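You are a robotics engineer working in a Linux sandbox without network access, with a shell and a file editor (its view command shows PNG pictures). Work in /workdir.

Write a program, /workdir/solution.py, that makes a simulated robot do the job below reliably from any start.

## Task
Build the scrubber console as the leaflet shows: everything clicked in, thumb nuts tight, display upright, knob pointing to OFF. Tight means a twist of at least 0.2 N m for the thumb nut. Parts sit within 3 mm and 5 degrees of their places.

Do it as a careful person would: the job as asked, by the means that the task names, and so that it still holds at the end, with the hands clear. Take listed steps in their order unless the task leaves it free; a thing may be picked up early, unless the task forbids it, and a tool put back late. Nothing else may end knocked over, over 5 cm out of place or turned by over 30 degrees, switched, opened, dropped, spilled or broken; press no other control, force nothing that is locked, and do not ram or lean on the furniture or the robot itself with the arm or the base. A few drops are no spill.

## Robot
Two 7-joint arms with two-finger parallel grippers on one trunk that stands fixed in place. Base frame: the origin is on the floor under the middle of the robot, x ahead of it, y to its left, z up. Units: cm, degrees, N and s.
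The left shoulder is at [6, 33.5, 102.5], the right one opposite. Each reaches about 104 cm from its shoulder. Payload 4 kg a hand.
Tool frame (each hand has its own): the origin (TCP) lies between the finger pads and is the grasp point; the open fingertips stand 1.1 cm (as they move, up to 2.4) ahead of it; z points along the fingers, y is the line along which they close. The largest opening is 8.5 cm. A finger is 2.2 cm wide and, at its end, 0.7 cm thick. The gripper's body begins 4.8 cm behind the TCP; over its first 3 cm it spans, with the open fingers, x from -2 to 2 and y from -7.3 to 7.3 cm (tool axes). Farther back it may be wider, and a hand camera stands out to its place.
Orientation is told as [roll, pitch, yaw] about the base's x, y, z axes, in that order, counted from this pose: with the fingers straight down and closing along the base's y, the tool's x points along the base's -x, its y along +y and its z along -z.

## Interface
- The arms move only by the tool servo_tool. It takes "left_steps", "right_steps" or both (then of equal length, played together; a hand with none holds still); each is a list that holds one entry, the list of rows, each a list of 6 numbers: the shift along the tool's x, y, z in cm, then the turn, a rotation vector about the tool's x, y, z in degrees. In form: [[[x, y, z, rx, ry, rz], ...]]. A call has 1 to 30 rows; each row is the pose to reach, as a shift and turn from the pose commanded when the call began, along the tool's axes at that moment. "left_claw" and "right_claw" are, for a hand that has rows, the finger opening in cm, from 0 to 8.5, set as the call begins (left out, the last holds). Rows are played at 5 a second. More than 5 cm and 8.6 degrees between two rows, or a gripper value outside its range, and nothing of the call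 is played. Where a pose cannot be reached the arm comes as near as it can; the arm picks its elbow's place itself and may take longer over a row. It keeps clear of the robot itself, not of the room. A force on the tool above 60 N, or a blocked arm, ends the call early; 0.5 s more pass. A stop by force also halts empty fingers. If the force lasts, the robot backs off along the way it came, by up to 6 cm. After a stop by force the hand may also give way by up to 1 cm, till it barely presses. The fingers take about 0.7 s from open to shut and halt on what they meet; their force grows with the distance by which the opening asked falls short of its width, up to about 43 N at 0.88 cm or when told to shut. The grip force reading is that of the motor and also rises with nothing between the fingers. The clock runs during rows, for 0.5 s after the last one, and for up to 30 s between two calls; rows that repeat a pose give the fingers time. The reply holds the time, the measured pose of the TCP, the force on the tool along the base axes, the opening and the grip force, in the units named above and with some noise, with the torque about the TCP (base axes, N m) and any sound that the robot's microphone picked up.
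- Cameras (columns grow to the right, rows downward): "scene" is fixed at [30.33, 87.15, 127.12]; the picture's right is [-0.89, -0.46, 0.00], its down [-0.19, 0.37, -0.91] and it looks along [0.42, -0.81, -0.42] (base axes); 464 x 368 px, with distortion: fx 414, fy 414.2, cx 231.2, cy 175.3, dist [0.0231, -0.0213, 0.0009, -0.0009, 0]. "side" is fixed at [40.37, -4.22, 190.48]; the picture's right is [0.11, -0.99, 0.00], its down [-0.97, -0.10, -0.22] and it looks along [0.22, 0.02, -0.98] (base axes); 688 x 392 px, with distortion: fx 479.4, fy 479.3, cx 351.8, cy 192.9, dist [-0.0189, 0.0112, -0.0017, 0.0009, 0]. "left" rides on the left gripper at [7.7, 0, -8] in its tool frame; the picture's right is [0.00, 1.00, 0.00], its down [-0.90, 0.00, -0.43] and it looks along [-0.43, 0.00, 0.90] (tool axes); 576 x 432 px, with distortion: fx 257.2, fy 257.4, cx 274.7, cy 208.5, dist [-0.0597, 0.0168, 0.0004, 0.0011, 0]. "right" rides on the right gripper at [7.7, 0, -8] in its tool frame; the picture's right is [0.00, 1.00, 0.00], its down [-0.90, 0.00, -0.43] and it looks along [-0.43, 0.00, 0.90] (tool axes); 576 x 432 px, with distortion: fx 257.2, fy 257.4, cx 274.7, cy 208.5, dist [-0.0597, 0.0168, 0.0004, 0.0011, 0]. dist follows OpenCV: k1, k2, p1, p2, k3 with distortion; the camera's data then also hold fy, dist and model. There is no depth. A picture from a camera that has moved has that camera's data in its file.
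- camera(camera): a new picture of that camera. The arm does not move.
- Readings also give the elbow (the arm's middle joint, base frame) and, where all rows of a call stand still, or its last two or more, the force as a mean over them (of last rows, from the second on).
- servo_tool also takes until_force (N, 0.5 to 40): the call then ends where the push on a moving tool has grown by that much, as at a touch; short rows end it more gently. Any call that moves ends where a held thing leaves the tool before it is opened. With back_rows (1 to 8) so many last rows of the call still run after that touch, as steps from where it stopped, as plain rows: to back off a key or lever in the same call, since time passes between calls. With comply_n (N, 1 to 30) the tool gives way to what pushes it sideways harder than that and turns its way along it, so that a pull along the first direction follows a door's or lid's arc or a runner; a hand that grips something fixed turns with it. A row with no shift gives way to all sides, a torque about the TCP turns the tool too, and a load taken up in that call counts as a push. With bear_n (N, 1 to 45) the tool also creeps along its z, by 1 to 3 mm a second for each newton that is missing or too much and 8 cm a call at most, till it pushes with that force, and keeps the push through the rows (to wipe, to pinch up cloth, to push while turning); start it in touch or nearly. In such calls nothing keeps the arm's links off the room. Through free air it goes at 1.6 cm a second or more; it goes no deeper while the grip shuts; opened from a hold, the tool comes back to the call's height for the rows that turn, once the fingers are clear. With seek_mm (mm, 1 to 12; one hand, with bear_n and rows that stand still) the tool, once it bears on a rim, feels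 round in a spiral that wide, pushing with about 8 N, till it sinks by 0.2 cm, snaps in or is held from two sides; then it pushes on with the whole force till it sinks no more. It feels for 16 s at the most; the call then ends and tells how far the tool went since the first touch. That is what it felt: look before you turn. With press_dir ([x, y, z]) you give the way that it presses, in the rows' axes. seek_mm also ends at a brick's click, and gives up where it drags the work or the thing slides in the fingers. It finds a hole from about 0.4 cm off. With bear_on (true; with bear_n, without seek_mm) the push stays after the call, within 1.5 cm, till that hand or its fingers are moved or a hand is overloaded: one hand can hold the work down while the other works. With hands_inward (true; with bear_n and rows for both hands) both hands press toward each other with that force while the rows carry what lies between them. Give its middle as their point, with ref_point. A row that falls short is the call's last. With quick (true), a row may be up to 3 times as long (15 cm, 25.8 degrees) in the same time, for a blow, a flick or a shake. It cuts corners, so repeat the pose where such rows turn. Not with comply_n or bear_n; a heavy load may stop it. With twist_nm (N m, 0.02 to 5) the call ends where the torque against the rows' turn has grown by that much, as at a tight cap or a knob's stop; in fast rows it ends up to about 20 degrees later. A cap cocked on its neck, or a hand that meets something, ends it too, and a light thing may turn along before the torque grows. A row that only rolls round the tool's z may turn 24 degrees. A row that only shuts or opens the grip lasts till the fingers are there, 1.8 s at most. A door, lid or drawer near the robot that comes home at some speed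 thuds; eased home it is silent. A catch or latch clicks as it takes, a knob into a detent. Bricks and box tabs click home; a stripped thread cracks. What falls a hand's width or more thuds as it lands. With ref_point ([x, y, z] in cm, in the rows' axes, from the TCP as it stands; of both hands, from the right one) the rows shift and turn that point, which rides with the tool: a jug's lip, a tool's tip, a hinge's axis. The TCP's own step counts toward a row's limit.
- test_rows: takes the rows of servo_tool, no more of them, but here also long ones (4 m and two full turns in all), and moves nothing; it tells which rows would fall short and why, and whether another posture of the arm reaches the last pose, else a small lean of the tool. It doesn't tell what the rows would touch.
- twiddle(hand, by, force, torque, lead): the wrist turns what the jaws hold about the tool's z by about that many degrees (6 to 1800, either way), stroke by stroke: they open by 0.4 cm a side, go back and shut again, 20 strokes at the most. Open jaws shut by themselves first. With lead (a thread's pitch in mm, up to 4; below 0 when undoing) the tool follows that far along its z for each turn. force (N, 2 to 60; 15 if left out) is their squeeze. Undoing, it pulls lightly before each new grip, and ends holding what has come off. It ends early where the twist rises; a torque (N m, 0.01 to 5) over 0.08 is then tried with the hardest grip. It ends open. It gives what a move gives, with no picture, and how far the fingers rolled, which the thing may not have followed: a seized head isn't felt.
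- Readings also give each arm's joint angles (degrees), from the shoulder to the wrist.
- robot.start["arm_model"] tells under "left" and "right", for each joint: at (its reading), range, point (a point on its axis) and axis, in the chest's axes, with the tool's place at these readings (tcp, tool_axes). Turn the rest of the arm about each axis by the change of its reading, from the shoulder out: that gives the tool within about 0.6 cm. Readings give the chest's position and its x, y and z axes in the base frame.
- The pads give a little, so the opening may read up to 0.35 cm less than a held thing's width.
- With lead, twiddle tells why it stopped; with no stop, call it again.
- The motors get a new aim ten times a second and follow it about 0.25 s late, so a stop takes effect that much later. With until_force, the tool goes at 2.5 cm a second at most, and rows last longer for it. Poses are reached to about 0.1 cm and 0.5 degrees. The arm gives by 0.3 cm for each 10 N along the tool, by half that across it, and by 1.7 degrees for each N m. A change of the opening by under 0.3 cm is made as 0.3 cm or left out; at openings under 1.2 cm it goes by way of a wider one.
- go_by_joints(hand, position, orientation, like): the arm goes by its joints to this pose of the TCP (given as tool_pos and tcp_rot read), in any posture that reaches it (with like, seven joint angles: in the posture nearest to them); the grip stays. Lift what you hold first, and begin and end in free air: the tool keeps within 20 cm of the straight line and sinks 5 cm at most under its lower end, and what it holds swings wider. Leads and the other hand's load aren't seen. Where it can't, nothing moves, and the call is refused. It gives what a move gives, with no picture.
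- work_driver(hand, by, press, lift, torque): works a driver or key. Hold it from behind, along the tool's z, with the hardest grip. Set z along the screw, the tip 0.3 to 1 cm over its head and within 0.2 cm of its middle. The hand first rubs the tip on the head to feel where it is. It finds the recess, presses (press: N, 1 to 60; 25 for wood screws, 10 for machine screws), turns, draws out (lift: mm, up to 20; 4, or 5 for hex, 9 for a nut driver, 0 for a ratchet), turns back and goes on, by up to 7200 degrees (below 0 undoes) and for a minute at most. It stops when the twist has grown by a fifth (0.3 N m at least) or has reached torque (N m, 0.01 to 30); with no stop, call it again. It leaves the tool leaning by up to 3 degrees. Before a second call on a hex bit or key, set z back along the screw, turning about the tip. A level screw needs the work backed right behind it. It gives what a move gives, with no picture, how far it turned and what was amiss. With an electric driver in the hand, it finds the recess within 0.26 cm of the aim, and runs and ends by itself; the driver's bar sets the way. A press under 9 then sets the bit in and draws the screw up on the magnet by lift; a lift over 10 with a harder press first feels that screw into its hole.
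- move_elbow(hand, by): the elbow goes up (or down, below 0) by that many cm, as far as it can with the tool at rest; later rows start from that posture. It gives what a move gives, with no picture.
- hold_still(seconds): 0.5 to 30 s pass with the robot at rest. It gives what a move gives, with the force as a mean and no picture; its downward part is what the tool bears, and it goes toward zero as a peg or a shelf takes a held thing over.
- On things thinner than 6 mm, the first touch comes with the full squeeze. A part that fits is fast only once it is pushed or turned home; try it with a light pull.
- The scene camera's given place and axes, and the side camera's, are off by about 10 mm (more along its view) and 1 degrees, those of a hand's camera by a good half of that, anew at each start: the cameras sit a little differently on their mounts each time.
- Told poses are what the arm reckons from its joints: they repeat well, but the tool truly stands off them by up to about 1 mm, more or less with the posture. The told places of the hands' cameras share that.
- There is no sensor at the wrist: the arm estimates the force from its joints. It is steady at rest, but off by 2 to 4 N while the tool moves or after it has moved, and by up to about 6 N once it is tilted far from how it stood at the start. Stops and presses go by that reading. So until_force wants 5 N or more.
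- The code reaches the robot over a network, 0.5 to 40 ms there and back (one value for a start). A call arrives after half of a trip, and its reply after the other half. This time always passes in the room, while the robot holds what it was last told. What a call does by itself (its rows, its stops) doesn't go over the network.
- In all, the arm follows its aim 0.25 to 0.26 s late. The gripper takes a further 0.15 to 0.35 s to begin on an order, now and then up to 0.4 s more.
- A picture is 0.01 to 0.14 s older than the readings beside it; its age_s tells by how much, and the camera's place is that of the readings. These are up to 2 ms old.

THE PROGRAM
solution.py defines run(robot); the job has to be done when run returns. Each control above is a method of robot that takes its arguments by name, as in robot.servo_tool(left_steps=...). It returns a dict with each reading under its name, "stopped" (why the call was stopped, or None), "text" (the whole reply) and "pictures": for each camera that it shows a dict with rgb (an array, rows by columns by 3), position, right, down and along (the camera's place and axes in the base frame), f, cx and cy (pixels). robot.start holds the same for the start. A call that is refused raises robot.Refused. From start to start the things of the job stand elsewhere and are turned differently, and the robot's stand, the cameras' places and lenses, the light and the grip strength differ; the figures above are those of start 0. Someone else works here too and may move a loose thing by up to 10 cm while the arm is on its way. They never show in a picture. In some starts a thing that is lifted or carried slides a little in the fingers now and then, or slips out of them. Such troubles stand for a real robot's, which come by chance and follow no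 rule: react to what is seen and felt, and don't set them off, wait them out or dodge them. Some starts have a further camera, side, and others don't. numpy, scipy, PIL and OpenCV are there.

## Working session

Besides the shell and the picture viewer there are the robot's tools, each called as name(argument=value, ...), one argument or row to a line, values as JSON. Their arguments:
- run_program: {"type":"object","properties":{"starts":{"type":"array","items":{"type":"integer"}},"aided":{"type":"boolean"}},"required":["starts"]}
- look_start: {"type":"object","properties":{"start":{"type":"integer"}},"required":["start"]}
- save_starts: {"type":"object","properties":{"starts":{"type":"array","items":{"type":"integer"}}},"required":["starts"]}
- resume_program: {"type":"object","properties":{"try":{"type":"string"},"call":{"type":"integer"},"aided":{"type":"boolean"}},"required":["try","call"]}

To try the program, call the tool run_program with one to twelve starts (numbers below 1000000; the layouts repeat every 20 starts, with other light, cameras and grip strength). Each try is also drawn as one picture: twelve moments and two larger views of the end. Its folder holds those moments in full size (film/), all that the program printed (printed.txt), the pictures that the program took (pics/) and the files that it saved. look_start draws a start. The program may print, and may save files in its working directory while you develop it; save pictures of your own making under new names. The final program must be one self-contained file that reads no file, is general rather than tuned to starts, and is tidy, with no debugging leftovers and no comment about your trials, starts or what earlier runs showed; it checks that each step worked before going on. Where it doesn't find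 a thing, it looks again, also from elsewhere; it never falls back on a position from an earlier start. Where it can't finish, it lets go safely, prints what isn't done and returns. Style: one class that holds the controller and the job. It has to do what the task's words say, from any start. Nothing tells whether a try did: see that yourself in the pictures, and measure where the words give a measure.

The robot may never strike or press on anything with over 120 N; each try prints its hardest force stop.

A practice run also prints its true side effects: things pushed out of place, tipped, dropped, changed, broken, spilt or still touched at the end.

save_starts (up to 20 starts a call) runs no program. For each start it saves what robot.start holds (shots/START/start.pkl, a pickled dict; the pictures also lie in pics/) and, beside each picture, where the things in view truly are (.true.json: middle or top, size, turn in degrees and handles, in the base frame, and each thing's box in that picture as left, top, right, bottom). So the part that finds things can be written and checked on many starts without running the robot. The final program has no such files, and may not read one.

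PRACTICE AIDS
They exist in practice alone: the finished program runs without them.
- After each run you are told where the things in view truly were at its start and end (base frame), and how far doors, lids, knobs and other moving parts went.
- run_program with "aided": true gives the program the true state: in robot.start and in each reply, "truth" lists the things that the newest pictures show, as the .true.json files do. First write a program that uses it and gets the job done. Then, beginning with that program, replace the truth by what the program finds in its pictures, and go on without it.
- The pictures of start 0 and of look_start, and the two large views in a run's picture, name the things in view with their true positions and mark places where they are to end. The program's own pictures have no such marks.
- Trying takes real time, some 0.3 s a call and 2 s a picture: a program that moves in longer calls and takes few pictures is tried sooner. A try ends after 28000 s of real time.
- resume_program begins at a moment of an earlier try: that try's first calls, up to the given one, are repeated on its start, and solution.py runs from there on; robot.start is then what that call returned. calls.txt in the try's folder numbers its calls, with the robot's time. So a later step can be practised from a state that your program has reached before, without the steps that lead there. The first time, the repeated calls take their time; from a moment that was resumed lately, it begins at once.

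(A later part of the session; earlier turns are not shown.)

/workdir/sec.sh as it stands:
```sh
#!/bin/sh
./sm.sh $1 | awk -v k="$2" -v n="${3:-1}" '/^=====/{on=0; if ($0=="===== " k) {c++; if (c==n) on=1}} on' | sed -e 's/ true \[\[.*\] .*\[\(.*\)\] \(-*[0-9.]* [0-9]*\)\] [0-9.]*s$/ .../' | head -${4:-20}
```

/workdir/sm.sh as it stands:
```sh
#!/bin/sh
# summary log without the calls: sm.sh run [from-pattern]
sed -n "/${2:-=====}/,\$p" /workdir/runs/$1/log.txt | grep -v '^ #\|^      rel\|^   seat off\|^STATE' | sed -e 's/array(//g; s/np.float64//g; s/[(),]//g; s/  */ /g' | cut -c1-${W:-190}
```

```bash
cd /workdir && cat src/a_models.py; ./sec.sh 030_start34 "white button" 1 80
```

```text
"""Builds the scrubber console in the order of its leaflet.

Everything is found with the hand cameras, by fitting simple solid models to the pictures.
Units are cm, degrees and N. A pose is a 4 x 4 matrix. A part's own frame has its origin in the
middle of its foot and z up; on the finished console x runs to the reader's right and y away.
"""
from itertools import product
from types import SimpleNamespace as Record

import cv2
import numpy as np
from scipy import fft
from scipy.ndimage import zoom as zoom_array
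from scipy.optimize import least_squares
from scipy.spatial.transform import Rotation

# ---------------------------------------------------------------- the parts

BENCH_Z, BENCH_X, BENCH_Y, FAR_X = 74.0, (50.3, 100.0), 68.0, 89.0
COLOURS = {
    'bench': (125, 160, 138), 'slate': (79, 86, 92), 'rim': (105, 116, 127), 'board': (68, 131, 84),
    'yellow': (232, 208, 70), 'brass': (218, 190, 86), 'red': (202, 74, 66), 'green': (68, 168, 94),
    'blue': (68, 112, 194), 'purple': (144, 97, 196), 'orange': (231, 154, 70),
    'white': (222, 225, 220), 'grey': (166, 175, 174), 'black': (64, 68, 66), 'dark': (30, 30, 24),
    'screen': (191, 213, 183), 'cream': (203, 208, 187), 'chrome': (180, 191, 184), 'steel': (64, 72, 79),
}


def disc(r, x=0.0, y=0.0):
    """A circle, as points with their outward normals."""
    a = np.linspace(0, 2 * np.pi, 16 if r < 0.5 else 32, endpoint=False)
    normals = np.c_[np.cos(a), np.sin(a)]
    points = normals * r + (x, y)
    return Record(centre=np.array([x, y]), half=np.zeros(2), r=r, corners=points, points=points, normals=normals)


def oblong(w, h, x=0.0, y=0.0):
    """A rectangle, as its corners and as points along its sides with their outward normals."""
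    half = np.array([w, h]) / 2
    points, normals = [], []
    for n in np.array([(1, 0), (0, 1), (-1, 0), (0, -1)]):
        along = np.array([-n[1], n[0]])
        span = abs(along @ half) - 0.22
        for t in np.linspace(-span, span, int(4 * span ** 0.7) + 3) if span > 0 else [0]:
            points.append(n * half + t * along + (x, y))
            normals.append(n)
    corners = half * [(1, 1), (-1, 1), (-1, -1), (1, -1)] + (x, y)
    corners = np.r_[corners, points] if max(w, h) > 6 else corners
    return Record(centre=np.array([x, y]), half=half, r=0.0, corners=corners,
                  points=np.array(points), normals=np.array(normals))


def block(outline, z0, z1, colour, taper=1.0, edges='top'):
    """A convex piece of a solid. Edges names the outlines that are sharp enough to measure by."""
    def lift(points, z, scale):
        return np.c_[outline.centre + (points - outline.centre) * scale, np.full(len(points), z)]
    levels = [level for word, level in (('top', (z1, taper)), ('foot', (z0, 1.0))) if word in edges]
    return Record(foot=lift(outline.corners, z0, 1.0), top=lift(outline.corners, z1, taper), z0=z0, z1=z1,
                  outline=outline, colour=colour, points=[lift(outline.points, *level) for level in levels],
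                  normals=[np.c_[outline.normals, np.zeros(len(outline.normals))] for _ in levels])


def decal(outline, z, colour, edges='top'):
    """A flat patch of colour that faces up, or down if it is at the solid's foot."""
    return block(outline, z, z, colour, edges=edges)


def solid(colour, blocks, symmetry):
    """Symmetry is the turn that leaves a part looking the same, 0 if it is round; at its waist it is widest."""
    corners = np.vstack([np.r_[b.foot, b.top] for b in blocks])
    radii = np.linalg.norm(corners[:, :2], axis=1)
    widest = corners[radii > radii.max() - 0.02, 2]
    sole = list(product(*[np.linspace(-half, half, int(half) + 2) for half in blocks[0].outline.half], [0]))
    sharp = [(i, p, n) for i, b in enumerate(blocks) for p, n in zip(b.points, b.normals)]
    return Record(colour=colour, blocks=blocks, symmetry=symmetry, corners=corners, hull=np.r_[corners, sole],
                  size=np.ptp(corners, axis=0), radius=radii.max(), waist=(widest.min() + widest.max()) / 2,
                  owner=np.concatenate([np.full(len(p), i) for i, p, _ in sharp]),
                  points=np.vstack([p for _, p, _ in sharp]), normals=np.vstack([n for _, _, n in sharp]))


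RIM_Z, BOSS_Z, STUD_TOP, PLATE = 5.9, 1.9, 7.5, 0.6
STUDS = ((-11.3, 0.8), (11.3, 0.8))
SOCKETS = ((-5.4, 2.1), (-5.4, -2.1))
HOLDERS = {'yellow': (5.0, -3.1), 'red': (5.0, 0.0), 'green': (5.0, 3.1)}
LENS_HOLES = {'purple': (8.0, 5.4), 'orange': (-8.0, 5.4)}
BUTTON_HOLES = {'white': (4.6, -4.5), 'blue': (-4.6, -4.5), 'green': (-9.2, -4.5)}
WINDOW, SHAFT, COLLAR = (0.0, 5.0), (9.2, -4.5), (0.0, -0.8)


def make_solids():
    bosses = ((-3, 0), (4, 0), (-7.8, 4), (7.8, -4))
    housing = [block(oblong(26, 16), 0, RIM_Z, 'rim'), decal(oblong(25.2, 15.2), RIM_Z, 'slate')]
    housing += [decal(disc(0.6, *at), BOSS_Z, 'rim') for at in bosses]

    board = [block(oblong(17.6, 10), 0, PLATE, 'board')]
    board += [decal(disc(0.37, *at), PLATE, 'dark') for at in ((7.8, 3.2), (-7.8, -4))]
    for at in SOCKETS:
        board += [block(oblong(3.5, 3.5, *at), PLATE, 1.2, 'cream'), decal(oblong(2.9, 2.9, *at), 1.2, 'board', '')]
    for colour, at in HOLDERS.items():
        board += [block(oblong(2.9, 2.2, *at), PLATE, 1.2, colour), decal(oblong(2.3, 1.6, *at), 1.2, 'board', '')]
    board += [block(oblong(3.42, 5), PLATE, 2.5, 'black', edges='')]
    board += [decal(oblong(0.22, 5, 0.534 * i), 2.5, 'white') for i in range(-3, 4)]

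    fascia = [block(oblong(26, 16), 0, PLATE, 'slate'), decal(oblong(8.9, 2.7, *WINDOW), PLATE, 'bench', '')]
    for holes, r in ((LENS_HOLES, 1.31), (BUTTON_HOLES, 1.71)):
        for colour, at in holes.items():
            fascia += [decal(disc(r, *at), PLATE, colour), decal(disc(r - 0.25, *at), PLATE, 'slate')]
    fascia += [block(disc(0.9, *SHAFT), PLATE, 0.78, 'grey'), block(disc(2.1, *COLLAR), PLATE, 1.7, 'yellow'),
               decal(disc(1.13, *COLLAR), 1.7, 'dark')]

    solids = {
        'housing': solid('slate', housing, 360),
        'board': solid('board', board, 360),
        'fascia': solid('slate', fascia, 360),
        'relay': solid('black', [block(oblong(2.8, 2.8), 0, 2.6, 'black', edges='top foot'),
                                 decal(oblong(2.0, 0.4), 2.6, 'grey', '')], 180),
        'nut': solid('brass', [block(disc(0.75), 0, 0.4, 'brass', edges=''),
                               block(disc(1.32), 0.4, 1.5, 'brass', edges='top foot'),
                               decal(disc(0.34), 1.5, 'dark'), decal(disc(0.34), 0, 'dark', '')], 0),
        'display': solid('screen', [block(oblong(8.8, 2.6), 0, 1.2, 'black', edges='foot'),
                                    block(oblong(9.6, 3.4), 1.2, 2.0, 'black'),
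                                    decal(oblong(8.46, 2.46), 2.0, 'screen'),
                                    decal(oblong(4.84, 0.5, -1.37, -0.66), 2.0, 'black')], 360),
        'knob': solid('grey', [block(disc(1.43), 0, 1.55, 'grey'),
                               decal(oblong(0.25, 0.95, 0, 0.7), 1.8, 'red', ''), decal(disc(0.4), 0, 'dark', '')], 360),
        'stop button': solid('red', [block(disc(1.1), 0, 2.0, 'black', edges='foot'),
                                     block(disc(1.45), 2.0, 2.5, 'black', edges=''),
                                     block(disc(1.9), 2.5, 3.6, 'red', edges='foot'),
                                     block(disc(1.9), 3.6, 4.05, 'red', taper=0.84, edges='foot')], 0),
    }
    for colour in HOLDERS:
        solids[colour + ' fuse'] = solid(colour, [block(oblong(2.2, 1.5), 0, 2.5, colour, edges='top foot'),
                                                  decal(oblong(1.44, 0.94), 2.5, 'white'),
                                                  decal(oblong(0.8, 0.5), 2.5, 'grey', '')], 180)
    for colour in LENS_HOLES:
        solids[colour + ' lens'] = solid(colour, [block(disc(0.8), 0, 1.2, 'black', edges='foot'),
                                                  block(disc(1.05), 1.2, 1.55, 'chrome', edges=''),
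                                                  block(disc(1.05), 1.55, 2.05, colour, edges='foot'),
                                                  block(disc(1.05), 2.05, 2.65, colour, taper=0.5, edges='foot')], 0)
    for colour in BUTTON_HOLES:
        solids[colour + ' button'] = solid(colour, [block(disc(1.1), 0, 1.2, 'black', edges='foot'),
                                                    block(disc(1.42), 1.2, 2.05, 'chrome'),
                                                    block(disc(1.15), 2.05, 2.45, colour)], 0)
    return solids


SOLIDS = make_solids()
PLATES = ('board', 'fascia')
JIG = solid('steel', [block(oblong(31, 19.6), 0, 0.8, 'steel')]
            + [block(oblong(4, 4, 12.4 * i, 7.4 * j), 0.8, 2.5, 'cream') for i in (-1, 1) for j in (-1, 1)]
            + [block(oblong(26, 16), 0.8, 1.2, 'steel')], 360)
WALLS = solid('steel', [block(oblong(*size), 1.2, RIM_Z, 'steel') for side in (-1, 1)
                        for size in ((26, 0.4, 0, 7.8 * side), (0.4, 16, 12.8 * side, 0), (2, 2, 11.3 * side, 0.8))]
              + [block(disc(0.3, *at), RIM_Z, STUD_TOP, 'chrome') for at in STUDS], 360)
===== white button
plan white button standing [ 69.24 -44.89 74. ] yaw -89.9 lean 0.0 right head -10 tilt 16 room 1.00 5.0s
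close white button [ 69.22 -44.81 74. ] yaw -89.9 lean 0.0 true [[69.3 -44.7 75.2] -107.0 0]
sight white button mid [ 69.2 -44.88 75.23] yaw -89.9 lean 0.0 moved [-0.02 -0.08 0. ] share 0.63 true [[69.3 -44.8 75.3] -108.0 0] 
The white button: it has slipped out of the fingers.
study white button [95.82 7.46 75.22] -> 'fallen' [96.2 7.19 75.64] 'yaw -80 lean 36' fit [0.7] true [[71.5 -4.7 81.6] -92.0 69]
rescue white button left [95.1 7.18 77.6 ] head -2 tilt 50->15 w 2.83/4.32 pc 1.5 1.5s
The white button: the fingers did not get hold of it.
The white button: the left hand was stopped on its way: out of reach.
study white button [96.2 7.19 75.64] -> 'standing' [97.35 7.13 75.22] 'yaw 0 lean 0' fit [0.67] true [[71.5 -4.7 81.6] -92.0 69]
ABORT it is out of reach
FAILED white button
```

```bash
cd /workdir && awk '/===== white button/,/===== blue button/' runs/030_start34/log.txt | cut -c1-220; cat src/b_vision.py
```

```text
===== white button
plan white button standing [ 69.24 -44.89  74.  ] yaw -89.9 lean 0.0 right head -10 tilt 16 room 1.00 5.0s
 #487 1115.0 l 17r {} -> [50.13, 45.18, 99.88] F[0.7, -2.3, -0.3] M[0.16, 0.24, 0.09] w0.0 
 #488 1118.2 r 10r {'claw': 8.5} -> [69.21, -44.76, 83.49] F[-1.0, -2.3, 0.4] M[0.53, -0.03, 0.04] w8.53 
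close white button [ 69.22 -44.81  74.  ] yaw -89.9 lean 0.0 true [([69.3, -44.7, 75.2], -107.0, 0)]
 #490 1120.5 r 4r {'claw': 3.9} -> [69.16, -44.79, 80.05] F[-0.2, -1.6, 0.5] M[0.5, 0.01, 0.1] w3.92 
 #491 1122.4 r 7r {'until_force': 8} -> [69.2, -44.82, 78.0] F[0.1, -2.0, 0.6] M[0.51, 0.17, 0.11] w3.92 
 #492 1123.6 r 1r {'claw': 0.0} -> [69.21, -44.81, 78.0] F[0.2, -1.9, 0.9] M[0.51, 0.19, 0.11] w2.89 
sight white button mid [ 69.2  -44.88  75.23] yaw -89.9 lean 0.0 moved [-0.02 -0.08  0.  ] share 0.63 true [([69.3, -44.8, 75.3], -108.0, 0)] 
 #494 1130.4 r 30r {} -> [71.34, -4.65, 86.04] F[-0.8, -3.8, 2.0] M[0.66, -0.17, 0.16] w0.0 ['stopped in row 29 : the held thing left the tool']
 #495 1131.9 r 1r {'claw': 3.9} -> [71.35, -4.65, 86.05] F[-0.5, -3.8, 1.7] M[0.66, -0.15, 0.17] w3.89 
 #496 1133.5 r 5r {} -> [71.36, -4.63, 90.09] F[0.1, -2.5, 1.1] M[0.49, 0.11, -0.01] w3.89 
The white button: it has slipped out of the fingers.
 #497 1135.8 r 6r {'claw': 8.5} -> [71.68, -0.95, 88.49] F[-1.6, -4.3, 1.2] M[0.68, -0.09, 0.25] w8.53 
 #499 1139.7 r 16r {} -> [49.98, -44.99, 99.93] F[-0.4, -1.9, 0.9] M[0.48, 0.21, 0.19] w8.53 
 #500 1144.1 l 14r {'claw': 8.5} -> [76.07, 12.99, 85.32] F[0.5, -0.2, -1.1] M[-0.24, 0.16, -0.1] w8.53 
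 #502 1146.5 l 9r {'claw': 8.5} -> [89.52, 14.52, 81.3] F[0.0, -2.3, -1.5] M[0.12, 0.19, 0.22] w8.53 
 #504 1149.0 l 9r {'claw': 8.5} -> [86.97, 1.44, 82.94] F[0.0, -1.0, -0.8] M[0.06, -0.06, -0.09] w8.53 
study white button [95.82  7.46 75.22] -> ('fallen', array([96.2 ,  7.19, 75.64]), 'yaw -80 lean 36') fit [0.7] true [([71.5, -4.7, 81.6], -92.0, 69)]
rescue white button left [95.1   7.18 77.6 ] head -2 tilt 50->15 w 2.83/4.32 pc 1.5 1.5s
 #506 1157.6 l 11r {'claw': 4.32} -> [95.17, 7.21, 83.05] F[0.6, -1.4, 0.9] M[0.03, 0.3, 0.2] w4.32 
 #507 1159.0 l 4r {'claw': 4.32} -> [95.1, 7.2, 80.74] F[-0.9, -1.8, -1.3] M[0.17, 0.0, 0.0] w4.32 
 #508 1161.3 l 9r {'until_force': 8} -> [95.18, 7.1, 78.08] F[1.5, -1.8, 3.8] M[0.0, 0.64, 0.06] w4.35 
 #509 1163.0 l 1r {'claw': 0.0} -> [95.18, 7.13, 78.05] F[4.8, -2.6, 3.5] M[0.04, 0.81, 0.12] w0.0 
 #510 1164.8 l 1r {'claw': 4.32} -> [95.16, 7.09, 78.05] F[0.6, -2.0, -0.2] M[0.15, 0.04, 0.21] w4.32 
The white button: the fingers did not get hold of it.
 #511 1167.0 l 8r {} -> [95.13, 7.23, 87.54] F[1.1, -2.0, -1.2] M[0.13, -0.01, 0.08] w4.32 
 #512 1169.6 l 14r {'claw': 8.5} -> [94.91, 7.2, 87.51] F[0.4, -1.7, 0.6] M[0.11, 0.16, 0.15] w8.48 ['left hand out of reach, approached as far as the arm can: row 3 (row 3: joint 4 at its end (1 is at the shoulder); sho
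The white button: the left hand was stopped on its way: out of reach.
 #513 1172.8 l 10r {'claw': 8.5} -> [71.58, 0.92, 88.45] F[0.4, -0.5, -1.5] M[-0.07, -0.03, 0.06] w8.48 
 #515 1175.2 l 8r {'claw': 8.5} -> [76.02, 12.99, 85.26] F[2.2, -1.2, -1.2] M[0.19, 0.35, -0.12] w8.48 
 #517 1177.6 l 9r {'claw': 8.5} -> [89.9, 14.14, 81.76] F[0.1, -2.3, -0.5] M[0.15, 0.1, 0.16] w8.48 
 #519 1180.1 l 9r {'claw': 8.5} -> [86.82, 1.42, 82.97] F[-0.6, -1.4, 1.0] M[0.15, 0.03, 0.1] w8.48 
study white button [96.2   7.19 75.64] -> ('standing', array([97.35,  7.13, 75.22]), 'yaw 0 lean 0') fit [0.67] true [([71.5, -4.7, 81.6], -92.0, 69)]
ABORT it is out of reach
 #521 1189.2 l 5r {} -> [86.39, 1.6, 87.5] F[-0.2, 0.0, 0.0] M[-0.17, 0.08, -0.09] w8.48 
STATE 521
FAILED white button
===== blue button

# ---------------------------------------------------------------- poses

def pose(position=(0, 0, 0), turn=(0, 0, 0)):
    """A pose from a position and a rotation vector in degrees."""
    result = np.eye(4)
    result[:3, :3] = Rotation.from_rotvec(turn, degrees=True).as_matrix()
    result[:3, 3] = position
    return result


def shifted(frame, shift):
    """The pose moved along the base axes."""
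    return pose(shift) @ frame


def carry(frame, points):
    return np.asarray(points, float) @ frame[:3, :3].T + frame[:3, 3]


def inverse(frame):
    return np.linalg.inv(frame)


def turn_of(frame):
    return Rotation.from_matrix(frame[:3, :3]).as_rotvec(degrees=True)


def yaw_of(frame):
    return np.degrees(np.arctan2(frame[1, 0], frame[0, 0]))


def lean_of(frame):
    return np.degrees(np.arccos(np.clip(frame[2, 2], -1, 1)))


def wrap(angle, period=360):
    return (angle + period / 2) % period - period / 2


def apart(one, other):
    """The distance between two points, as seen from above."""
    return np.linalg.norm(one[:2] - other[:2])


def between(start, goal, step, turn):
    """The poses after the start on the straight way to the goal, at most step and turn apart."""
    change = inverse(start) @ goal
    shift, swing = change[:3, 3], turn_of(change)
    count = int(max(np.linalg.norm(shift) / step, np.linalg.norm(swing) / turn)) + 1
    return [start @ pose(shift * share, swing * share) for share in np.arange(1, count + 1) / count]


def beside(points, outline):
    """How far points lie outside an outline; below 0 inside it."""
    over = abs(points[:, :2] - outline.centre) - outline.half
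    return np.linalg.norm(np.maximum(over, 0), axis=1) + np.minimum(over.max(1), 0) - outline.r


def blocks_near(points, things, distance):
    """The blocks of those (solid, pose) pairs that may be near some points, each with the points in its frame."""
    for shape, frame in things:
        local = carry(inverse(frame), points)
        if np.linalg.norm(local[:, :2], axis=1).min() < distance + shape.radius:
            yield from ((b, local) for b in shape.blocks if b.z1 > b.z0)


def gaps(points, things, limit=1.0):
    """The least distance from some points to each block within a limit; it counts as filled down to the bench."""
    result = [limit]
    for b, local in blocks_near(points, things, limit):
        both = np.c_[beside(local, b.outline), local[:, 2] - b.z1]
        result.append((np.linalg.norm(np.maximum(both, 0), axis=1) + np.minimum(both.max(1), 0)).min())
    return np.array(result)


def rise(points, things, margin, floor=BENCH_Z):
    """How far some points must go up to be over the floor and over all that lies within margin under them."""
    return max([floor - points[:, 2].min()] + [b.z1 - local[beside(local, b.outline) < margin, 2].min(initial=np.inf)
                                               for b, local in blocks_near(points, things, margin)])


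# ---------------------------------------------------------------- pictures

def make_view(picture, correction):
    """A picture with its camera's pose, its colours scaled so that the bench has its usual one."""
    told = np.eye(4)
    told[:3, :3] = Rotation.from_matrix(np.array([picture[k] for k in ('right', 'down', 'along')]).T).as_matrix()
    told[:3, 3] = picture['position']
    rgb = picture['rgb'].astype(np.float32)
    r, g, b = rgb[::3, ::3].reshape(-1, 3).T
    bench = (g > 1.12 * r) & (g < 1.5 * r) & (g > 1.03 * b) & (g > 90)
    if bench.mean() > 0.03:
        rgb *= np.array(COLOURS['bench'], np.float32) / [np.median(c[bench]) for c in (r, g, b)]
    lens = np.array([[picture['f'], 0, picture['cx']], [0, picture.get('fy', picture['f']), picture['cy']], [0, 0, 1]])
    return Record(rgb=cv2.GaussianBlur(rgb, (0, 0), 0.6), told=told, frame=told @ correction, lens=lens,
                  dist=np.array(picture.get('dist', np.zeros(5)), float), shape=rgb.shape[:2],
                  hidden=np.zeros(rgb.shape[:2], np.uint8), misfits={})


def project(view, points, frame=None):
    """The pixels of points given in the base frame, as seen from the view's pose or another."""
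    frame = view.frame if frame is None else frame
    local = (np.reshape(points, (-1, 3)) - frame[:3, 3]) @ frame[:3, :3]
    x, y = np.clip(local[:, :2] / np.maximum(local[:, 2:], 0.5), -3, 3).T
    k1, k2, p1, p2, k3 = view.dist
    r2 = np.minimum(x * x + y * y, 3)
    gain = 1 + r2 * (k1 + r2 * (k2 + r2 * k3))
    bent = np.c_[x * gain + 2 * p1 * x * y + p2 * (r2 + 2 * x * x), y * gain + p1 * (r2 + 2 * y * y) + 2 * p2 * x * y]
    return bent * np.diag(view.lens)[:2] + view.lens[:2, 2]


def back_project(view, pixel, z):
    """The point at height z that a pixel shows."""
    x, y = cv2.undistortPoints(np.array([[pixel]], float), view.lens, view.dist)[0, 0]
    ray = view.frame[:3, :3] @ (x, y, 1)
    return view.frame[:3, 3] + ray * (z - view.frame[2, 3]) / min(ray[2], -0.05)


def pixels_per_cm(view, point):
    return view.lens[0, 0] / max(carry(inverse(view.frame), point)[2], 3)


def misfit(view, colour):
    """How far each pixel is from a colour under any usual shading: 0 fits, 1 is another colour."""
    if colour not in view.misfits:
        tint = np.array(COLOURS[colour], np.float32)
        low, high = {'bench': (0.55, 1.15), 'white': (0.85, 1.3), 'screen': (0.85, 1.3), 'chrome': (0.45, 1.3),
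                     'dark': (0.0, 2.2), 'black': (0.3, 1.5), 'slate': (0.55, 1.5), 'rim': (0.45, 1.2),
                     'grey': (0.55, 1.12), 'steel': (0.25, 1.9)}.get(colour, (0.5, 1.25))
        shade = np.clip(view.rgb @ (tint / (tint @ tint)), low, high)
        off = np.linalg.norm(view.rgb - shade[..., None] * tint, axis=2)
        room = np.linalg.norm(view.rgb, axis=2) * {'bench': 0.09, 'steel': 0.06}.get(colour, 0.2) + 6
        view.misfits[colour] = np.minimum(off / room, 1)
    return view.misfits[colour]


def sharpness(view):
    """How much of an edge each pixel lies on, from 0 to 1."""
    if 'edges' not in view.misfits:
        slopes = np.dstack([cv2.Scharr(view.rgb, -1, *way) / 32 for way in ((1, 0), (0, 1))])
        slope = np.linalg.norm(slopes, axis=2) / (np.linalg.norm(view.rgb, axis=2) + 40)
        view.misfits['edges'] = np.tanh(cv2.GaussianBlur(slope, (0, 0), 0.5) / 0.05)
    return view.misfits['edges']


def fill(image, pixels, value):
    cv2.fillConvexPoly(image, cv2.convexHull(np.round(pixels * 16).astype(np.int32)), int(value), shift=4)


def draw(view, shape, frame, corner=(0, 0), size=None, zoom=1.0):
    """A picture of a solid: 0 beside it, 2 i + 1 on the side of its block i and 2 i + 2 on an end of that."""
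    image = np.zeros(view.shape if size is None else size, np.uint8)
    eye = carry(inverse(frame), view.frame[:3, 3])[2]
    order = list(enumerate(shape.blocks))
    if eye < shape.size[2]:
        order.sort(key=lambda item: -abs(np.clip(eye, item[1].z0, item[1].z1) - eye))
    for i, b in order:
        foot, top = np.split((project(view, carry(frame, np.r_[b.foot, b.top])) - corner) * zoom, 2)
        if b.z1 > b.z0:
            fill(image, np.r_[foot, top], 2 * i + 1)
        if eye > b.z1 > 0:
            fill(image, top, 2 * i + 2)
        elif eye < b.z0 and (b.z1 > b.z0 or b.z0 == 0):
            fill(image, foot, 2 * i + 2)
    return image


def cut(image, corner, size):
    """A part of an image, with zeros where it reaches over the border."""
    move = np.float32([[1, 0, -corner[0]], [0, 1, -corner[1]]])
    return cv2.warpAffine(image, move, (int(size[1]), int(size[0])), flags=cv2.INTER_NEAREST)


def grow(mask, by):
    return cv2.dilate(mask.astype(np.uint8), cv2.getStructuringElement(cv2.MORPH_ELLIPSE, (2 * int(by) + 1,) * 2)) > 0


def unexplained(view, things):
    """Each pixel's misfit to what it should show: the bench, or the last of the (solid, pose) pairs over it."""
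    colours, image = list(COLOURS), np.zeros(view.shape, int)
    for shape, frame in things:
        labels = draw(view, shape, frame)
        table = np.array([0] + [colours.index(b.colour) for b in shape.blocks for _ in range(2)])
        image = np.where(labels > 0, table[labels], image)
    return np.min([np.where(grow(image == i, 2), misfit(view, colours[i]), 1) for i in np.unique(image)], axis=0)


def middle_of(shape, frame):
    return carry(frame, (0, 0, shape.size[2] / 2))


def match(view, shape, frames, behind, leeway, edge_weight=0):
    """How well each of the given poses of a solid fits, once it is shifted sideways by up to leeway.

    Behind is each pixel's misfit to what would be seen without the solid. Each result tells the
    pose, the area that it explains, and the shares that fit, that lie clear around it and are seen.
    """
    scale = pixels_per_cm(view, middle_of(shape, frames[0]))
    step = max(1, int(shape.radius * scale / 40))
    pad = int(leeway * scale / step) + 1
    outline = np.vstack([project(view, carry(f, shape.corners)) for f in frames])
    corner = np.floor(outline.min(0)).astype(int) - 8
    size = (np.ceil(outline.max(0) + 8 - corner)[::-1] // step + 1).astype(int)
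    if max(size) > 400:
        return []
    wide = (size + 2 * pad) * step

    def window(image):
        return cv2.resize(cut(image * (view.hidden == 0), corner - pad * step, wide), tuple(wide[::-1] // step),
                          interpolation=cv2.INTER_AREA)
    grid = [fft.next_fast_len(int(n), real=True) for n in size + 2 * pad]
    spectra = {c: fft.rfft2(window(behind - misfit(view, c)), grid) for c in {b.colour for b in shape.blocks}}
    masks = {c: np.array([0] + [b.colour == c for b in shape.blocks for _ in range(2)], np.float32) for c in spectra}
    windows = window(np.ones_like(behind)), window(1 - behind)
    edges = fft.rfft2(window(edge_weight * scale / step * (sharpness(view) - 0.5)), grid) if edge_weight else None
    results = []
    for frame in frames:
        image = draw(view, shape, frame, corner + (step - 1) / 2, size, 1 / step)
        total = sum(spectra[c] * fft.rfft2(masks[c][image], grid).conj() for c in spectra)
        if edge_weight:
            lines = cv2.morphologyEx(image, cv2.MORPH_GRADIENT, cv2.getStructuringElement(cv2.MORPH_CROSS, (3, 3))) > 0
            total += edges * fft.rfft2(lines.astype(np.float32), grid).conj()
        total = fft.irfft2(total, grid)
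        _, top, _, (u, v) = cv2.minMaxLoc(total[:2 * pad + 1, :2 * pad + 1])
        seen, clear = (w[v:v + size[0], u:u + size[1]] for w in windows)
        body, middle = image > 0, middle_of(shape, frame)
        halo = grow(body, 0.45 * scale / step + 1) & ~grow(body, 0.1 * scale / step + 1)
        shift = back_project(view, project(view, middle)[0] + (np.array([u, v]) - pad) * step, middle[2]) - middle
        results.append(Record(frame=shifted(frame, shift), area=top * (step / scale) ** 2,
                              fit=top / max(seen[body].sum(), 1), clear=clear[halo].sum() / max(seen[halo].sum(), 1),
                              seen=seen[body].sum() / max(body.sum(), 1)))
    return results


def best(matches):
    return max(matches, key=lambda m: m.area, default=None)


def patches(view, shape, colours, behind, z):
    """Points at height z where enough of some colours is seen to be a solid, the best first."""
    mask = (np.min([misfit(view, c) for c in colours], axis=0) < behind - 0.3) & (view.hidden == 0)
< truncated lines 282-297 >
... none."""
    shape = SOLIDS['knob']
    rows, columns = np.nonzero(grow(draw(view, shape, frame) == 0, 1) == 0)
    r, g, b = view.rgb[rows, columns].T
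    redness = np.maximum(r - np.maximum(g, b) - 15, 0)
    top = carry(frame, (0, 0, shape.size[2]))
    if redness.sum() < 1.5 * pixels_per_cm(view, top) ** 2 or np.count_nonzero(redness) < 3:
        return None
    pixels = np.c_[columns, rows][redness > 0]
    mark = carry(inverse(frame), [back_project(view, pixel, top[2]) for pixel in pixels])[:, :2]
    along = np.linalg.eigh(np.cov(mark.T, aweights=redness[redness > 0]))[1][:, 1]
    x, y = along * np.sign(along @ mark.mean(0))
    return frame @ pose(turn=(0, 0, np.degrees(np.arctan2(-x, y))))


def candidates(view, kind, behind):
    """Where a part of this kind may stand on the bench in a view."""
    shape = SOLIDS[kind]
    large = shape.radius > 4
    yaws = [0] if kind == 'knob' else np.arange(0, shape.symmetry or 1, 6 if large else 12)
    found = []
    for x, y, _ in patches(view, shape, [shape.colour], behind, BENCH_Z + 0.8 * shape.size[2])[:2 if large else 8]:
        frames = [pose((x, y, BENCH_Z), (0, 0, yaw)) for yaw in yaws]
        m = best(match(view, shape, frames, behind, 1.0 + 0.25 * shape.radius))
        if m is None or m.seen < 0.55 or m.fit < (0.45 if kind == 'relay' else 0.25) or m.clear < 0.65:
            continue
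        if kind in ('knob', 'white button'):
            pointed = follow_pointer(view, m.frame)
            if (pointed is None) == (kind == 'knob'):
                continue
            m.frame = m.frame if pointed is None else pointed
        found.append(Record(kind=kind, score=m.fit * m.clear * m.seen, **vars(m)))
    return found


def overlap(one, other):
    """Whether two sightings claim the same piece of the bench."""
    small, large = sorted((one, other), key=lambda part: SOLIDS[part.kind].radius)
    return gaps(small.frame[None, :3, 3], [(SOLIDS[large.kind], large.frame)]).min() < 0.4


def vacant(view, part):
    """Whether a view shows bare bench where a part was seen before."""
    body = (draw(view, SOLIDS[part.kind], part.frame) > 0) & (view.hidden == 0)
    return body.sum() > 150 and misfit(view, 'bench')[body].mean() < 0.35


def spot(view, kinds, known):
    """The parts of these kinds that stand on the bench in a view.

    The large ones are masked off for the small: where they are found, or else where they were known to be.
    """
    behind = misfit(view, 'bench')
    view = Record(**{**vars(view), 'hidden': view.hidden.copy()})
    found = []
    for group in (['fascia'], ['board'], ['display'], [kind for kind in SOLIDS if SOLIDS[kind].radius < 4]):
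        options = [m for kind in group if kind in kinds for m in candidates(view, kind, behind)]
        for m in sorted(options, key=lambda m: -m.area * m.clear):
            if not any(overlap(m, other) for other in found):
                found.append(m)
                hide(view, SOLIDS[m.kind], m.frame)
        for part in known:
            if group == [part.kind] and part.kind not in [m.kind for m in found]:
                hide(view, SOLIDS[part.kind], part.frame, 6)
    return found


def fallen_poses(shape, point, step):
    """The ways in which a small part may lie after a fall, with its middle at a point; it is upright in the first."""
    if shape.blocks[0].outline.r:
        leans = [(lean, 0, 0) for lean in (0, 36, 72, 90, 125, 180)]
    else:
        leans = [(0, 0, 0), (180, 0, 0), (90, 0, 0), (0, 90, 0) if shape.symmetry < 360 else (-90, 0, 0)]
    frames = []
    for lean in leans:
        period = shape.symmetry if lean[0] in (0, 180) and not lean[1] else 360
        frames += [pose(point, (0, 0, yaw)) @ pose(turn=lean) @ pose((0, 0, -shape.size[2] / 2))
                   for yaw in np.arange(0, period or 1, step)]
    return frames


def strays(view, shape, behind, points):
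    """Near which of some points a view shows a small part, however it lies; the likeliest first."""
    found = [best(match(view, shape, fallen_poses(shape, point, 30), behind, 1.5)) for point in points]
    found = [m for m in found if m and m.seen > 0.5 and m.fit > 0.2 and m.clear > 0.4]
    return [middle_of(shape, m.frame) for m in sorted(found, key=lambda m: -m.area * m.clear)]


def examine(views, behinds, shape, point):
    """How a small part near a point lies, as some views show it together, and how well that fits."""
    for step, leeway in ((30, 2.5), (10, 1.0)):
        frames = fallen_poses(shape, point, step)
        results = [match(view, shape, frames, behind, leeway, 0.2) for view, behind in zip(views, behinds)]
        matches = max(zip(*results), key=lambda way: sum(m.area for m in way) * (1 + 0.03 * (lean_of(way[0].frame) < 1)))
        rows, sides = [0.1 * np.eye(3)], [0.1 * point]
        for view, m in zip(views, matches):
            ray = middle_of(shape, m.frame) - view.frame[:3, 3]
            rows.append((np.eye(3) - np.outer(ray, ray) / (ray @ ray)) * max(m.area, 0))
            sides.append(rows[-1] @ view.frame[:3, 3])
        point = np.linalg.lstsq(np.vstack(rows), np.concatenate(sides), rcond=None)[0]
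    frame = matches[0].frame
    return shifted(frame, point - middle_of(shape, frame)), np.median([m.fit for m in matches])


def find_edges(view, shape, frame, camera, reach):
    """For each sharp edge point of a solid that is in sight, where the picture shows that edge."""
    view = Record(**{**vars(view), 'frame': camera})
    points = carry(frame, shape.points)
    at = project(view, points)
    along = project(view, points + 0.01 * np.cross((0, 0, 1), shape.normals) @ frame[:3, :3].T) - at
    normal = along[:, ::-1] * (1, -1) / (np.linalg.norm(along, axis=1, keepdims=True) + 1e-9)
    normal *= np.sign(np.sum((project(view, points + 0.01 * shape.normals @ frame[:3, :3].T) - at) * normal, 1))[:, None]

    def sample(image, offsets, way=cv2.INTER_NEAREST, zoom=1, border=0):
        where = ((at[:, None] + np.asarray(offsets)[None, :, None] * normal[:, None]) * zoom).astype(np.float32)
        return cv2.remap(image, where[..., 0], where[..., 1], way, borderValue=border)
    inner, outer = sample(draw(view, shape, frame, size=np.array(view.shape) * 2, zoom=2), (-1, 1), zoom=2).T.astype(int)
    visible = ((inner - 1) // 2 == shape.owner) & (outer < inner)
    visible &= sample(view.hidden, (-2, 0, 2), border=1).max(1) == 0

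    offsets = np.arange(-reach - 1, reach + 1.01, 0.25)
    profile = sample(view.rgb, offsets, cv2.INTER_CUBIC)
    tints = np.array([(0, 0, 0)] + [np.array(COLOURS[b.colour]) * k for b in shape.blocks for k in (0.6, 1.0)])
    contrast = np.where(outer[:, None] > 0, tints[outer], profile[:, -4:].mean(1)) - tints[inner]
    visible &= np.linalg.norm(contrast, axis=1) > 25
    contrast /= np.linalg.norm(contrast, axis=1, keepdims=True) + 1e-9
    level = np.einsum('nsc,nc->ns', profile, contrast)
    slope, offsets = level[:, 4:] - level[:, :-4], offsets[2:-2]
    peak = (slope[:, 1:-1] >= slope[:, :-2]) & (slope[:, 1:-1] >= slope[:, 2:])
    k = np.argmax(peak * slope[:, 1:-1] * np.exp(-0.5 * (offsets[1:-1] / reach) ** 2), axis=1) + 1
    a, b, c = (slope[np.arange(len(k)), k + i] for i in (-1, 0, 1))
    found = visible & (b >= a) & (b >= c) & (b > 5)
    offset = offsets[k] + 0.125 * (a - c) / np.minimum(a - 2 * b + c, -1e-6)
    return Record(points=shape.points[found], pixels=(at + offset[:, None] * normal)[found], normals=normal[found],
                  expected=visible.sum())


def fit_edges(views, shape, place, spread, reaches):
    """Least squares fit of a solid's edges to some views.

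    Place(x, view) gives the poses of the solid and the camera for the unknowns x, which are
    expected within spread of 0. Returns x and the share of the edges that lie where they should.
    """
    spread = np.asarray(spread, float)
    x = np.zeros(len(spread))
    for reach in reaches:
        edges = [find_edges(view, shape, *place(x, view), reach) for view in views]

        def misses(at):
            rows = []
            for view, e in zip(views, edges):
                frame, camera = place(at, view)
                rows.append(np.sum((project(view, carry(frame, e.points), camera) - e.pixels) * e.normals, 1))
            return np.concatenate(rows)
        miss = misses(x)
        slopes = np.array([(misses(x + d) - miss) * 1e3 for d in np.diag(spread) * 1e-3]).T
        step = np.zeros(len(x))
        for width in (1.0, 0.6, 0.35, 0.25):
            weights = 1 / (1 + ((miss + slopes @ step) / (width * reach)) ** 2)
            weighted = slopes.T * weights
            step = -np.linalg.solve(weighted @ slopes + np.eye(len(x)), weighted @ miss + x / spread)
        x = x + step * spread
    return x, np.sum(abs(misses(x)) < 0.8) / max(sum(e.expected for e in edges), 12)


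def edge_reaches(shape):
    """How many pixels away to look for a solid's edges, round by round."""
    return (5, 3, 2, 1.5) if shape.radius > 4 else (3, 2, 1.5)


def refine(view, shape, frame, spread, reaches=(3, 2, 1.5), axes=None):
    """A solid's pose corrected by its edges, within spread along and about its own or the given axes."""
    pivot = pose(carry(frame, (0, 0, shape.size[2])))
    pivot[:3, :3] = (frame if axes is None else axes)[:3, :3]
    local = inverse(pivot) @ frame

    def place(x, seen):
        return pivot @ pose(x[:3], x[3:]) @ local, seen.frame
    x, share = fit_edges([view], shape, place, spread, reaches)
    frame = place(x, view)[0]
    pointed = follow_pointer(view, frame) if shape is SOLIDS['knob'] else None
    return frame if pointed is None else pointed, share


def find_plate(view, shape, behind):
    """The pose of the board or the fascia, which may lean on something after a fall, and how well that fits."""
    leans = [(0, 0, 0)] + [(20 * i, 20 * j, 0) for i, j in ((1, 0), (-1, 0), (0, 1), (0, -1))]
    options = []
    for z in (BENCH_Z + 1.5, BENCH_Z + 5):
        for point in patches(view, shape, [shape.colour], behind, z)[:2]:
            for lean in leans:
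                frames = [pose(point, (0, 0, yaw)) @ pose(turn=lean) for yaw in range(-150, -29, 6)]
                options.append(best(match(view, shape, frames, behind, 0.4 * shape.radius)))
    fits = [refine(view, shape, m.frame, (1, 1, 2, 10, 10, 4), (12, 9, 6, 4, 3, 2, 1.5))
            for m in sorted((m for m in options if m and m.seen > 0.6), key=lambda m: -m.area)[:10]]
    return max(fits, key=lambda fit: fit[1], default=(None, 0))


def find_housing(view):
    """The housing's pose as one view shows it, or None. It may seem too near or too far to a camera that sits amiss."""
    shape, behind = SOLIDS['housing'], misfit(view, 'bench')
    options = [best(match(view, shape, [pose((x, y, z), (0, 0, yaw)) for yaw in range(-135, -44, 3)], behind, 4))
               for x, y, _ in patches(view, shape, ['slate'], behind, BENCH_Z + RIM_Z)[:2]
               for z in BENCH_Z + np.arange(-2.4, 2.5, 1.2)]
    fits = [refine(view, shape, m.frame, (1, 1, 1, 1, 1, 2), (10, 7, 5, 3, 2)) for m in options if m]
    frame, share = max(fits, key=lambda fit: fit[1], default=(None, 0))
    return frame if share > 0.7 else None


def calibrate(views, sightings):
    """The camera's error on its mount and the housing's pose, from its poses as some views show it."""
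    shape, level = SOLIDS['housing'], pose((*sightings[0][:2, 3], BENCH_Z + 0.07), (0, 0, yaw_of(sightings[0])))
    spread = np.array([0.5, 0.5, 1.0] + [0.7] * 3 + [1, 1, 0.02, 0.03, 0.03, 2])

    def place(x, view):
        return level @ pose(x[6:9], x[9:]), view.told @ pose(x[:3], x[3:6])

    def disagreement(x):
        rows = [0.1 * x / spread]
        for view, sighting in zip(views, sightings):
            housing, camera = place(x, view)
            seen = camera @ inverse(view.frame) @ sighting
            rows.append((carry(seen, shape.corners[:8]) - carry(housing, shape.corners[:8])).ravel())
        return np.concatenate(rows)
    rough = least_squares(disagreement, np.zeros(12)).x
    x, share = fit_edges(views, shape, lambda x, view: place(rough + x, view), 0.6 * spread, (7, 5, 3, 2, 1.5, 1.5))
    x += rough
    return pose(x[:3], x[3:6]), level @ pose(x[6:9], x[9:]), share


# ---------------------------------------------------------------- the gripper

CAMERA_ON_TOOL = np.array([[0, -0.902, -0.432, 7.7], [1, 0, 0, 0], [0, -0.432, 0.902, -8.0], [0, 0, 0, 1]])
WRIST_BACK, ARM_LENGTH = 31.0, 73.5


def fingertip(width):
    """How far the fingertips stand ahead of the TCP at an opening."""
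    return np.sqrt(5.68 ** 2 - (width / 2 - 0.544) ** 2) - 3.2


def gripper_boxes(width):
    """The gripper as convex pieces, each the corners of two rectangles in the tool's frame."""
    tip, y = fingertip(width), width / 2
    finger = [(tip, 1.1, y, y + 0.75), (tip - 2.2, 1.1, y, y + 1.2), (tip - 3.8, 1.1, y, y + 2.0)]
    links = [(tip - 3.8, 2.0, y, y + 2.4), (tip - 5.0, 2.0, y, y + 3.2), (-8.0, 2.0, 0.5, 6.9)]
    pieces = [[(x * w, side * b, z) for z, w, *bounds in pair for x in (-1, 1) for b in bounds]
              for side in (-1, 1) for chain in (finger, links) for pair in zip(chain, chain[1:])]
    palm = [(x * w, b * h, z) for z, w, h in ((-4.8, 2.0, 2.0), (-8.0, 3.8, 3.8)) for x in (-1, 1) for b in (-1, 1)]
    return np.array(pieces + [palm])


def gripper_mask(view, width, margin):
    tool = view.told @ inverse(CAMERA_ON_TOOL)
    mask = np.zeros(view.shape, np.uint8)
    for piece in gripper_boxes(width):
        fill(mask, project(view, carry(tool, piece)), 1)
    return grow(mask, margin).astype(np.uint8)


def gripper_points(width):
    """Points all over the gripper, its camera and the wrist, in the tool's frame."""
    camera = carry(CAMERA_ON_TOOL, [(x, y, z) for z in (0.2, -3.6) for x in (-1.9, 1.9) for y in (-1.9, 1.9)])
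    wrist = np.array([(x, y, z) for z in (-9.0, -18.0) for x in (-4.2, 4.2) for y in (-4.2, 4.2)])
    grids = [zoom_array(piece.reshape(2, 2, 2, 3), (3, 2.5, 1.5, 1), order=1)
             for piece in (*gripper_boxes(width), camera, wrist)]
    return np.reshape(grids, (-1, 3))


def attitude(heading, tilt):
    """The tool with its fingers down and tilted towards the heading, its camera on that side."""
    return pose(turn=(0, 0, heading)) @ pose(turn=(0, -tilt, 0)) @ np.diag([1.0, -1, -1, 1])


def tilt_of(tool):
    return np.degrees(np.arcsin(tool[2, 0]))


def route(start, goal):
    """The corners of a way between two poses of the tool. A steep tilt changes on the spot, lest the wrist wind up."""
    return [start, *[end @ pose(turn=(0, 25 - tilt_of(end), 0)) for end in (start, goal) if tilt_of(end) > 42], goal]


def grip_pose(grip, heading, tilt):
    """The tool's pose in a part's frame. The tilted pads hold the part close to their lowest corner."""
    corner = pose((-1.1, 0, fingertip(grip.width)))
    return pose(turn=(0, 0, 90 + heading)) @ shifted(attitude(0, tilt), (-grip.ahead, 0, grip.low)) @ inverse(corner)
```

```bash
cd /workdir && ls runs/030_start34/ | head -30; ls runs/030_start34/pics | tail -32; sed -n 280,300p src/b_vision.py; cat t_snap.py; cat mont.py; grep -n "suspects" runs/030_start34/log.txt
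```

```text
calls.txt
film
film.png
log.txt
pics
printed.txt
snap_040.pkl
snap_045.pkl
snap_050.pkl
snap_052.pkl
snap_054.pkl
snap_071.pkl
snap_073.pkl
snap_075.pkl
snap_092.pkl
snap_094.pkl
snap_096.pkl
snap_113.pkl
snap_121.pkl
snap_123.pkl
snap_125.pkl
snap_127.pkl
snap_129.pkl
snap_132.pkl
snap_134.pkl
snap_136.pkl
snap_138.pkl
snap_141.pkl
snap_143.pkl
snap_145.pkl
648_right.json
648_right.png
652_right.json
652_right.png
654_right.json
654_right.png
656_right.json
656_right.png
665_right.json
665_right.png
667_right.json
667_right.png
670_right.json
670_right.png
672_right.json
672_right.png
676_right.json
676_right.png
678_right.json
678_right.png
680_right.json
680_right.png
692_right.json
692_right.png
695_right.json
695_right.png
699_right.json
699_right.png
701_right.json
701_right.png
703_right.json
703_right.png
        frames = [pose((x, y, BENCH_Z), (0, 0, yaw)) for yaw in yaws]
        m = best(match(view, shape, frames, behind, 1.0 + 0.25 * shape.radius))
        if m is None or m.seen < 0.55 or m.fit < (0.45 if kind == 'relay' else 0.25) or m.clear < 0.65:
            continue
        if kind in ('knob', 'white button'):
            pointed = follow_pointer(view, m.frame)
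            if (pointed is None) == (kind == 'knob'):
                continue
            m.frame = m.frame if pointed is None else pointed
        found.append(Record(kind=kind, score=m.fit * m.clear * m.seen, **vars(m)))
    return found


def overlap(one, other):
    """Whether two sightings claim the same piece of the bench."""
    small, large = sorted((one, other), key=lambda part: SOLIDS[part.kind].radius)
    return gaps(small.frame[None, :3, 3], [(SOLIDS[large.kind], large.frame)]).min() < 0.4


def vacant(view, part):
    """Whether a view shows bare bench where a part was seen before."""
import glob,pickle,sys,re,time,numpy as np
exec(open('/workdir/src/a_models.py').read()+open('/workdir/src/b_vision.py').read()+open('/workdir/src/c_job.py').read())
np.set_printoptions(suppress=True,precision=2,linewidth=200)
NAMES = {'board': 'relay board', 'fascia': 'console fascia', 'relay': 'plug-in relay', 'fuse': 'cartridge fuse', 'nut': 'thumb nut', 'lens': 'signal lens', 'display': 'hour display', 'button': 'push button', 'knob': 'water knob', 'stop button': 'stop button'}
def load(f):
    d=pickle.load(open(f,'rb')); rgb=d['rgb'].astype(np.float32)
    v=Record(rgb=rgb,told=d['told'],frame=d['frame'],lens=d['lens'],dist=d['dist'],shape=rgb.shape[:2],misfits={})
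    v.hidden=gripper_mask(v,d['width'],3); d['v']=v
    b=ConsoleBuilder.__new__(ConsoleBuilder); b.tasks=leaflet(); b.housing={h:d['housing'] for h in SIDES}; b.loose=d.get('loose',[])
    for t,fr in zip(b.tasks,d['frames']): t.frame=fr
    d['b']=b; d['file']=f
    return d
def true(d,kind,near):
    name=NAMES.get(kind) or NAMES[kind.split()[-1]]
    l=[x for x in d['truth'] or [] if x['name']==name]
    return min(l,key=lambda x:np.linalg.norm(np.array(x['centre'])-near),default=None)
def crop(d,point,half=70,sc=2,img=None):
    u,w=project(d['v'],point)[0].astype(int); im=d['v'].rgb if img is None else np.dstack([img*255]*3)
    c=cut(np.ascontiguousarray(im,np.float32),(u-half,w-half),(2*half,2*half))
    return cv2.resize(np.clip(c,0,255).astype(np.uint8)[:,:,::-1],None,fx=sc,fy=sc,interpolation=cv2.INTER_CUBIC)
import sys,cv2,numpy as np
# usage: mont.py out cols scale rot files...
out,cols,sc,rot=sys.argv[1],int(sys.argv[2]),float(sys.argv[3]),int(sys.argv[4])
ims=[]
for f in sys.argv[5:]:
    im=cv2.imread(f)
    if rot: im=im[::-1,::-1].copy()
    im=cv2.resize(im,None,fx=sc,fy=sc,interpolation=cv2.INTER_CUBIC if sc>1 else cv2.INTER_AREA)
    cv2.putText(im,'/'.join(f.split('/')[-3::2]) if 'runs' in f else f.split('/')[-1],(4,14),0,0.45,(0,255,255),1)
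    ims.append(im)
H=max(i.shape[0] for i in ims);W=max(i.shape[1] for i in ims)
ims=[cv2.copyMakeBorder(i,0,H-i.shape[0],0,W-i.shape[1],0) for i in ims]
while len(ims)%cols: ims.append(np.zeros_like(ims[0]))
cv2.imwrite(out,np.vstack([np.hstack(ims[i:i+cols]) for i in range(0,len(ims),cols)]))
167:suspects yellow fuse [] true [([69.8, 28.6, 75.2], -68.0, 0), ([59.4, 37.4, 75.2], -63.0, 0), ([54.0, 25.6, 74.7], -85.0, 90)] 1.4s
169:suspects yellow fuse [] true [([69.8, 28.6, 75.2], -68.0, 0), ([59.4, 37.4, 75.2], -63.0, 0), ([54.0, 25.6, 74.7], -85.0, 90)] 1.1s
171:suspects yellow fuse [] true [([69.8, 28.6, 75.2], -68.0, 0), ([59.4, 37.4, 75.2], -63.0, 0), ([54.0, 25.6, 74.7], -85.0, 90)] 1.7s
173:suspects yellow fuse [] true [([69.8, 28.6, 75.2], -68.0, 0), ([59.4, 37.4, 75.2], -63.0, 0), ([54.0, 25.6, 74.7], -85.0, 90)] 2.4s
175:suspects yellow fuse [] true [([69.8, 28.6, 75.2], -68.0, 0), ([59.4, 37.4, 75.2], -63.0, 0), ([54.0, 25.6, 74.7], -85.0, 90)] 0.5s
178:suspects yellow fuse [] true [([69.8, 28.6, 75.2], -68.0, 0), ([59.4, 37.4, 75.2], -63.0, 0), ([54.0, 25.6, 74.7], -85.0, 90)] 1.6s
180:suspects yellow fuse [] true [([69.8, 28.6, 75.2], -68.0, 0), ([59.4, 37.4, 75.2], -63.0, 0), ([54.0, 25.6, 74.7], -85.0, 90)] 1.6s
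182:suspects yellow fuse [] true [([69.8, 28.6, 75.2], -68.0, 0), ([59.4, 37.4, 75.2], -63.0, 0), ([54.0, 25.6, 74.7], -85.0, 90)] 0.3s
184:suspects yellow fuse [array([54.06, 25.19, 75.2 ])] true [([69.8, 28.6, 75.2], -68.0, 0), ([59.4, 37.4, 75.2], -63.0, 0), ([54.0, 25.6, 74.7], -85.0, 90)] 1.4s
717:suspects green button [array([ 63.73, -13.73,  75.2 ])] true [([63.7, -13.7, 75.5], -144.0, 90), ([71.5, 4.5, 80.6], -87.0, 0), ([71.5, -4.7, 81.6], -92.0, 69)] 1.9s
```

```bash
cd /workdir && ls runs/030_start34/pics | grep -E "^(49|50|51)" | grep png; python mont.py v/m.png 3 0.9 0 runs/030_start34/pics/49[0-9]_*.png runs/030_start34/pics/50[0-9]_*.png; sed -n 1,30p runs/030_start34/log.txt | grep -v "^ #"; grep -E "^(white|blue|green) button \[|^knob \[" runs/030_start34/log.txt
```

```text
492_right.png
496_right.png
498_right.png
500_right.png
515_left.png
519_left.png
STATE 34
board [ 83.31 -27.17  74.  ] yaw -72.0 lean 0.0
stop button [ 66.83 -33.28  74.  ] yaw 0.0 lean 0.0
white button [ 69.17 -44.86  74.  ] yaw 0.0 lean 0.0
knob [ 55.86 -44.83  74.  ] yaw -88.8 lean 0.0
orange lens [ 71.13 -18.42  74.  ] yaw 0.0 lean 0.0
orange lens [ 67.12 -21.31  74.  ] yaw 0.0 lean 0.0
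nut [ 69.1  -25.99  74.  ] yaw 0.0 lean 0.0
blue button [ 56.73 -23.59  74.  ] yaw 0.0 lean 0.0
purple lens [57.31 -9.19 74.  ] yaw 0.0 lean 0.0
white button [ 69.17 -44.86  74.  ] yaw 0.0 lean 0.0
knob [ 55.86 -44.83  74.  ] yaw -88.8 lean 0.0
blue button [ 56.73 -23.59  74.  ] yaw 0.0 lean 0.0
green button [ 54.22 -31.68  74.  ] yaw 0.0 lean 0.0
```

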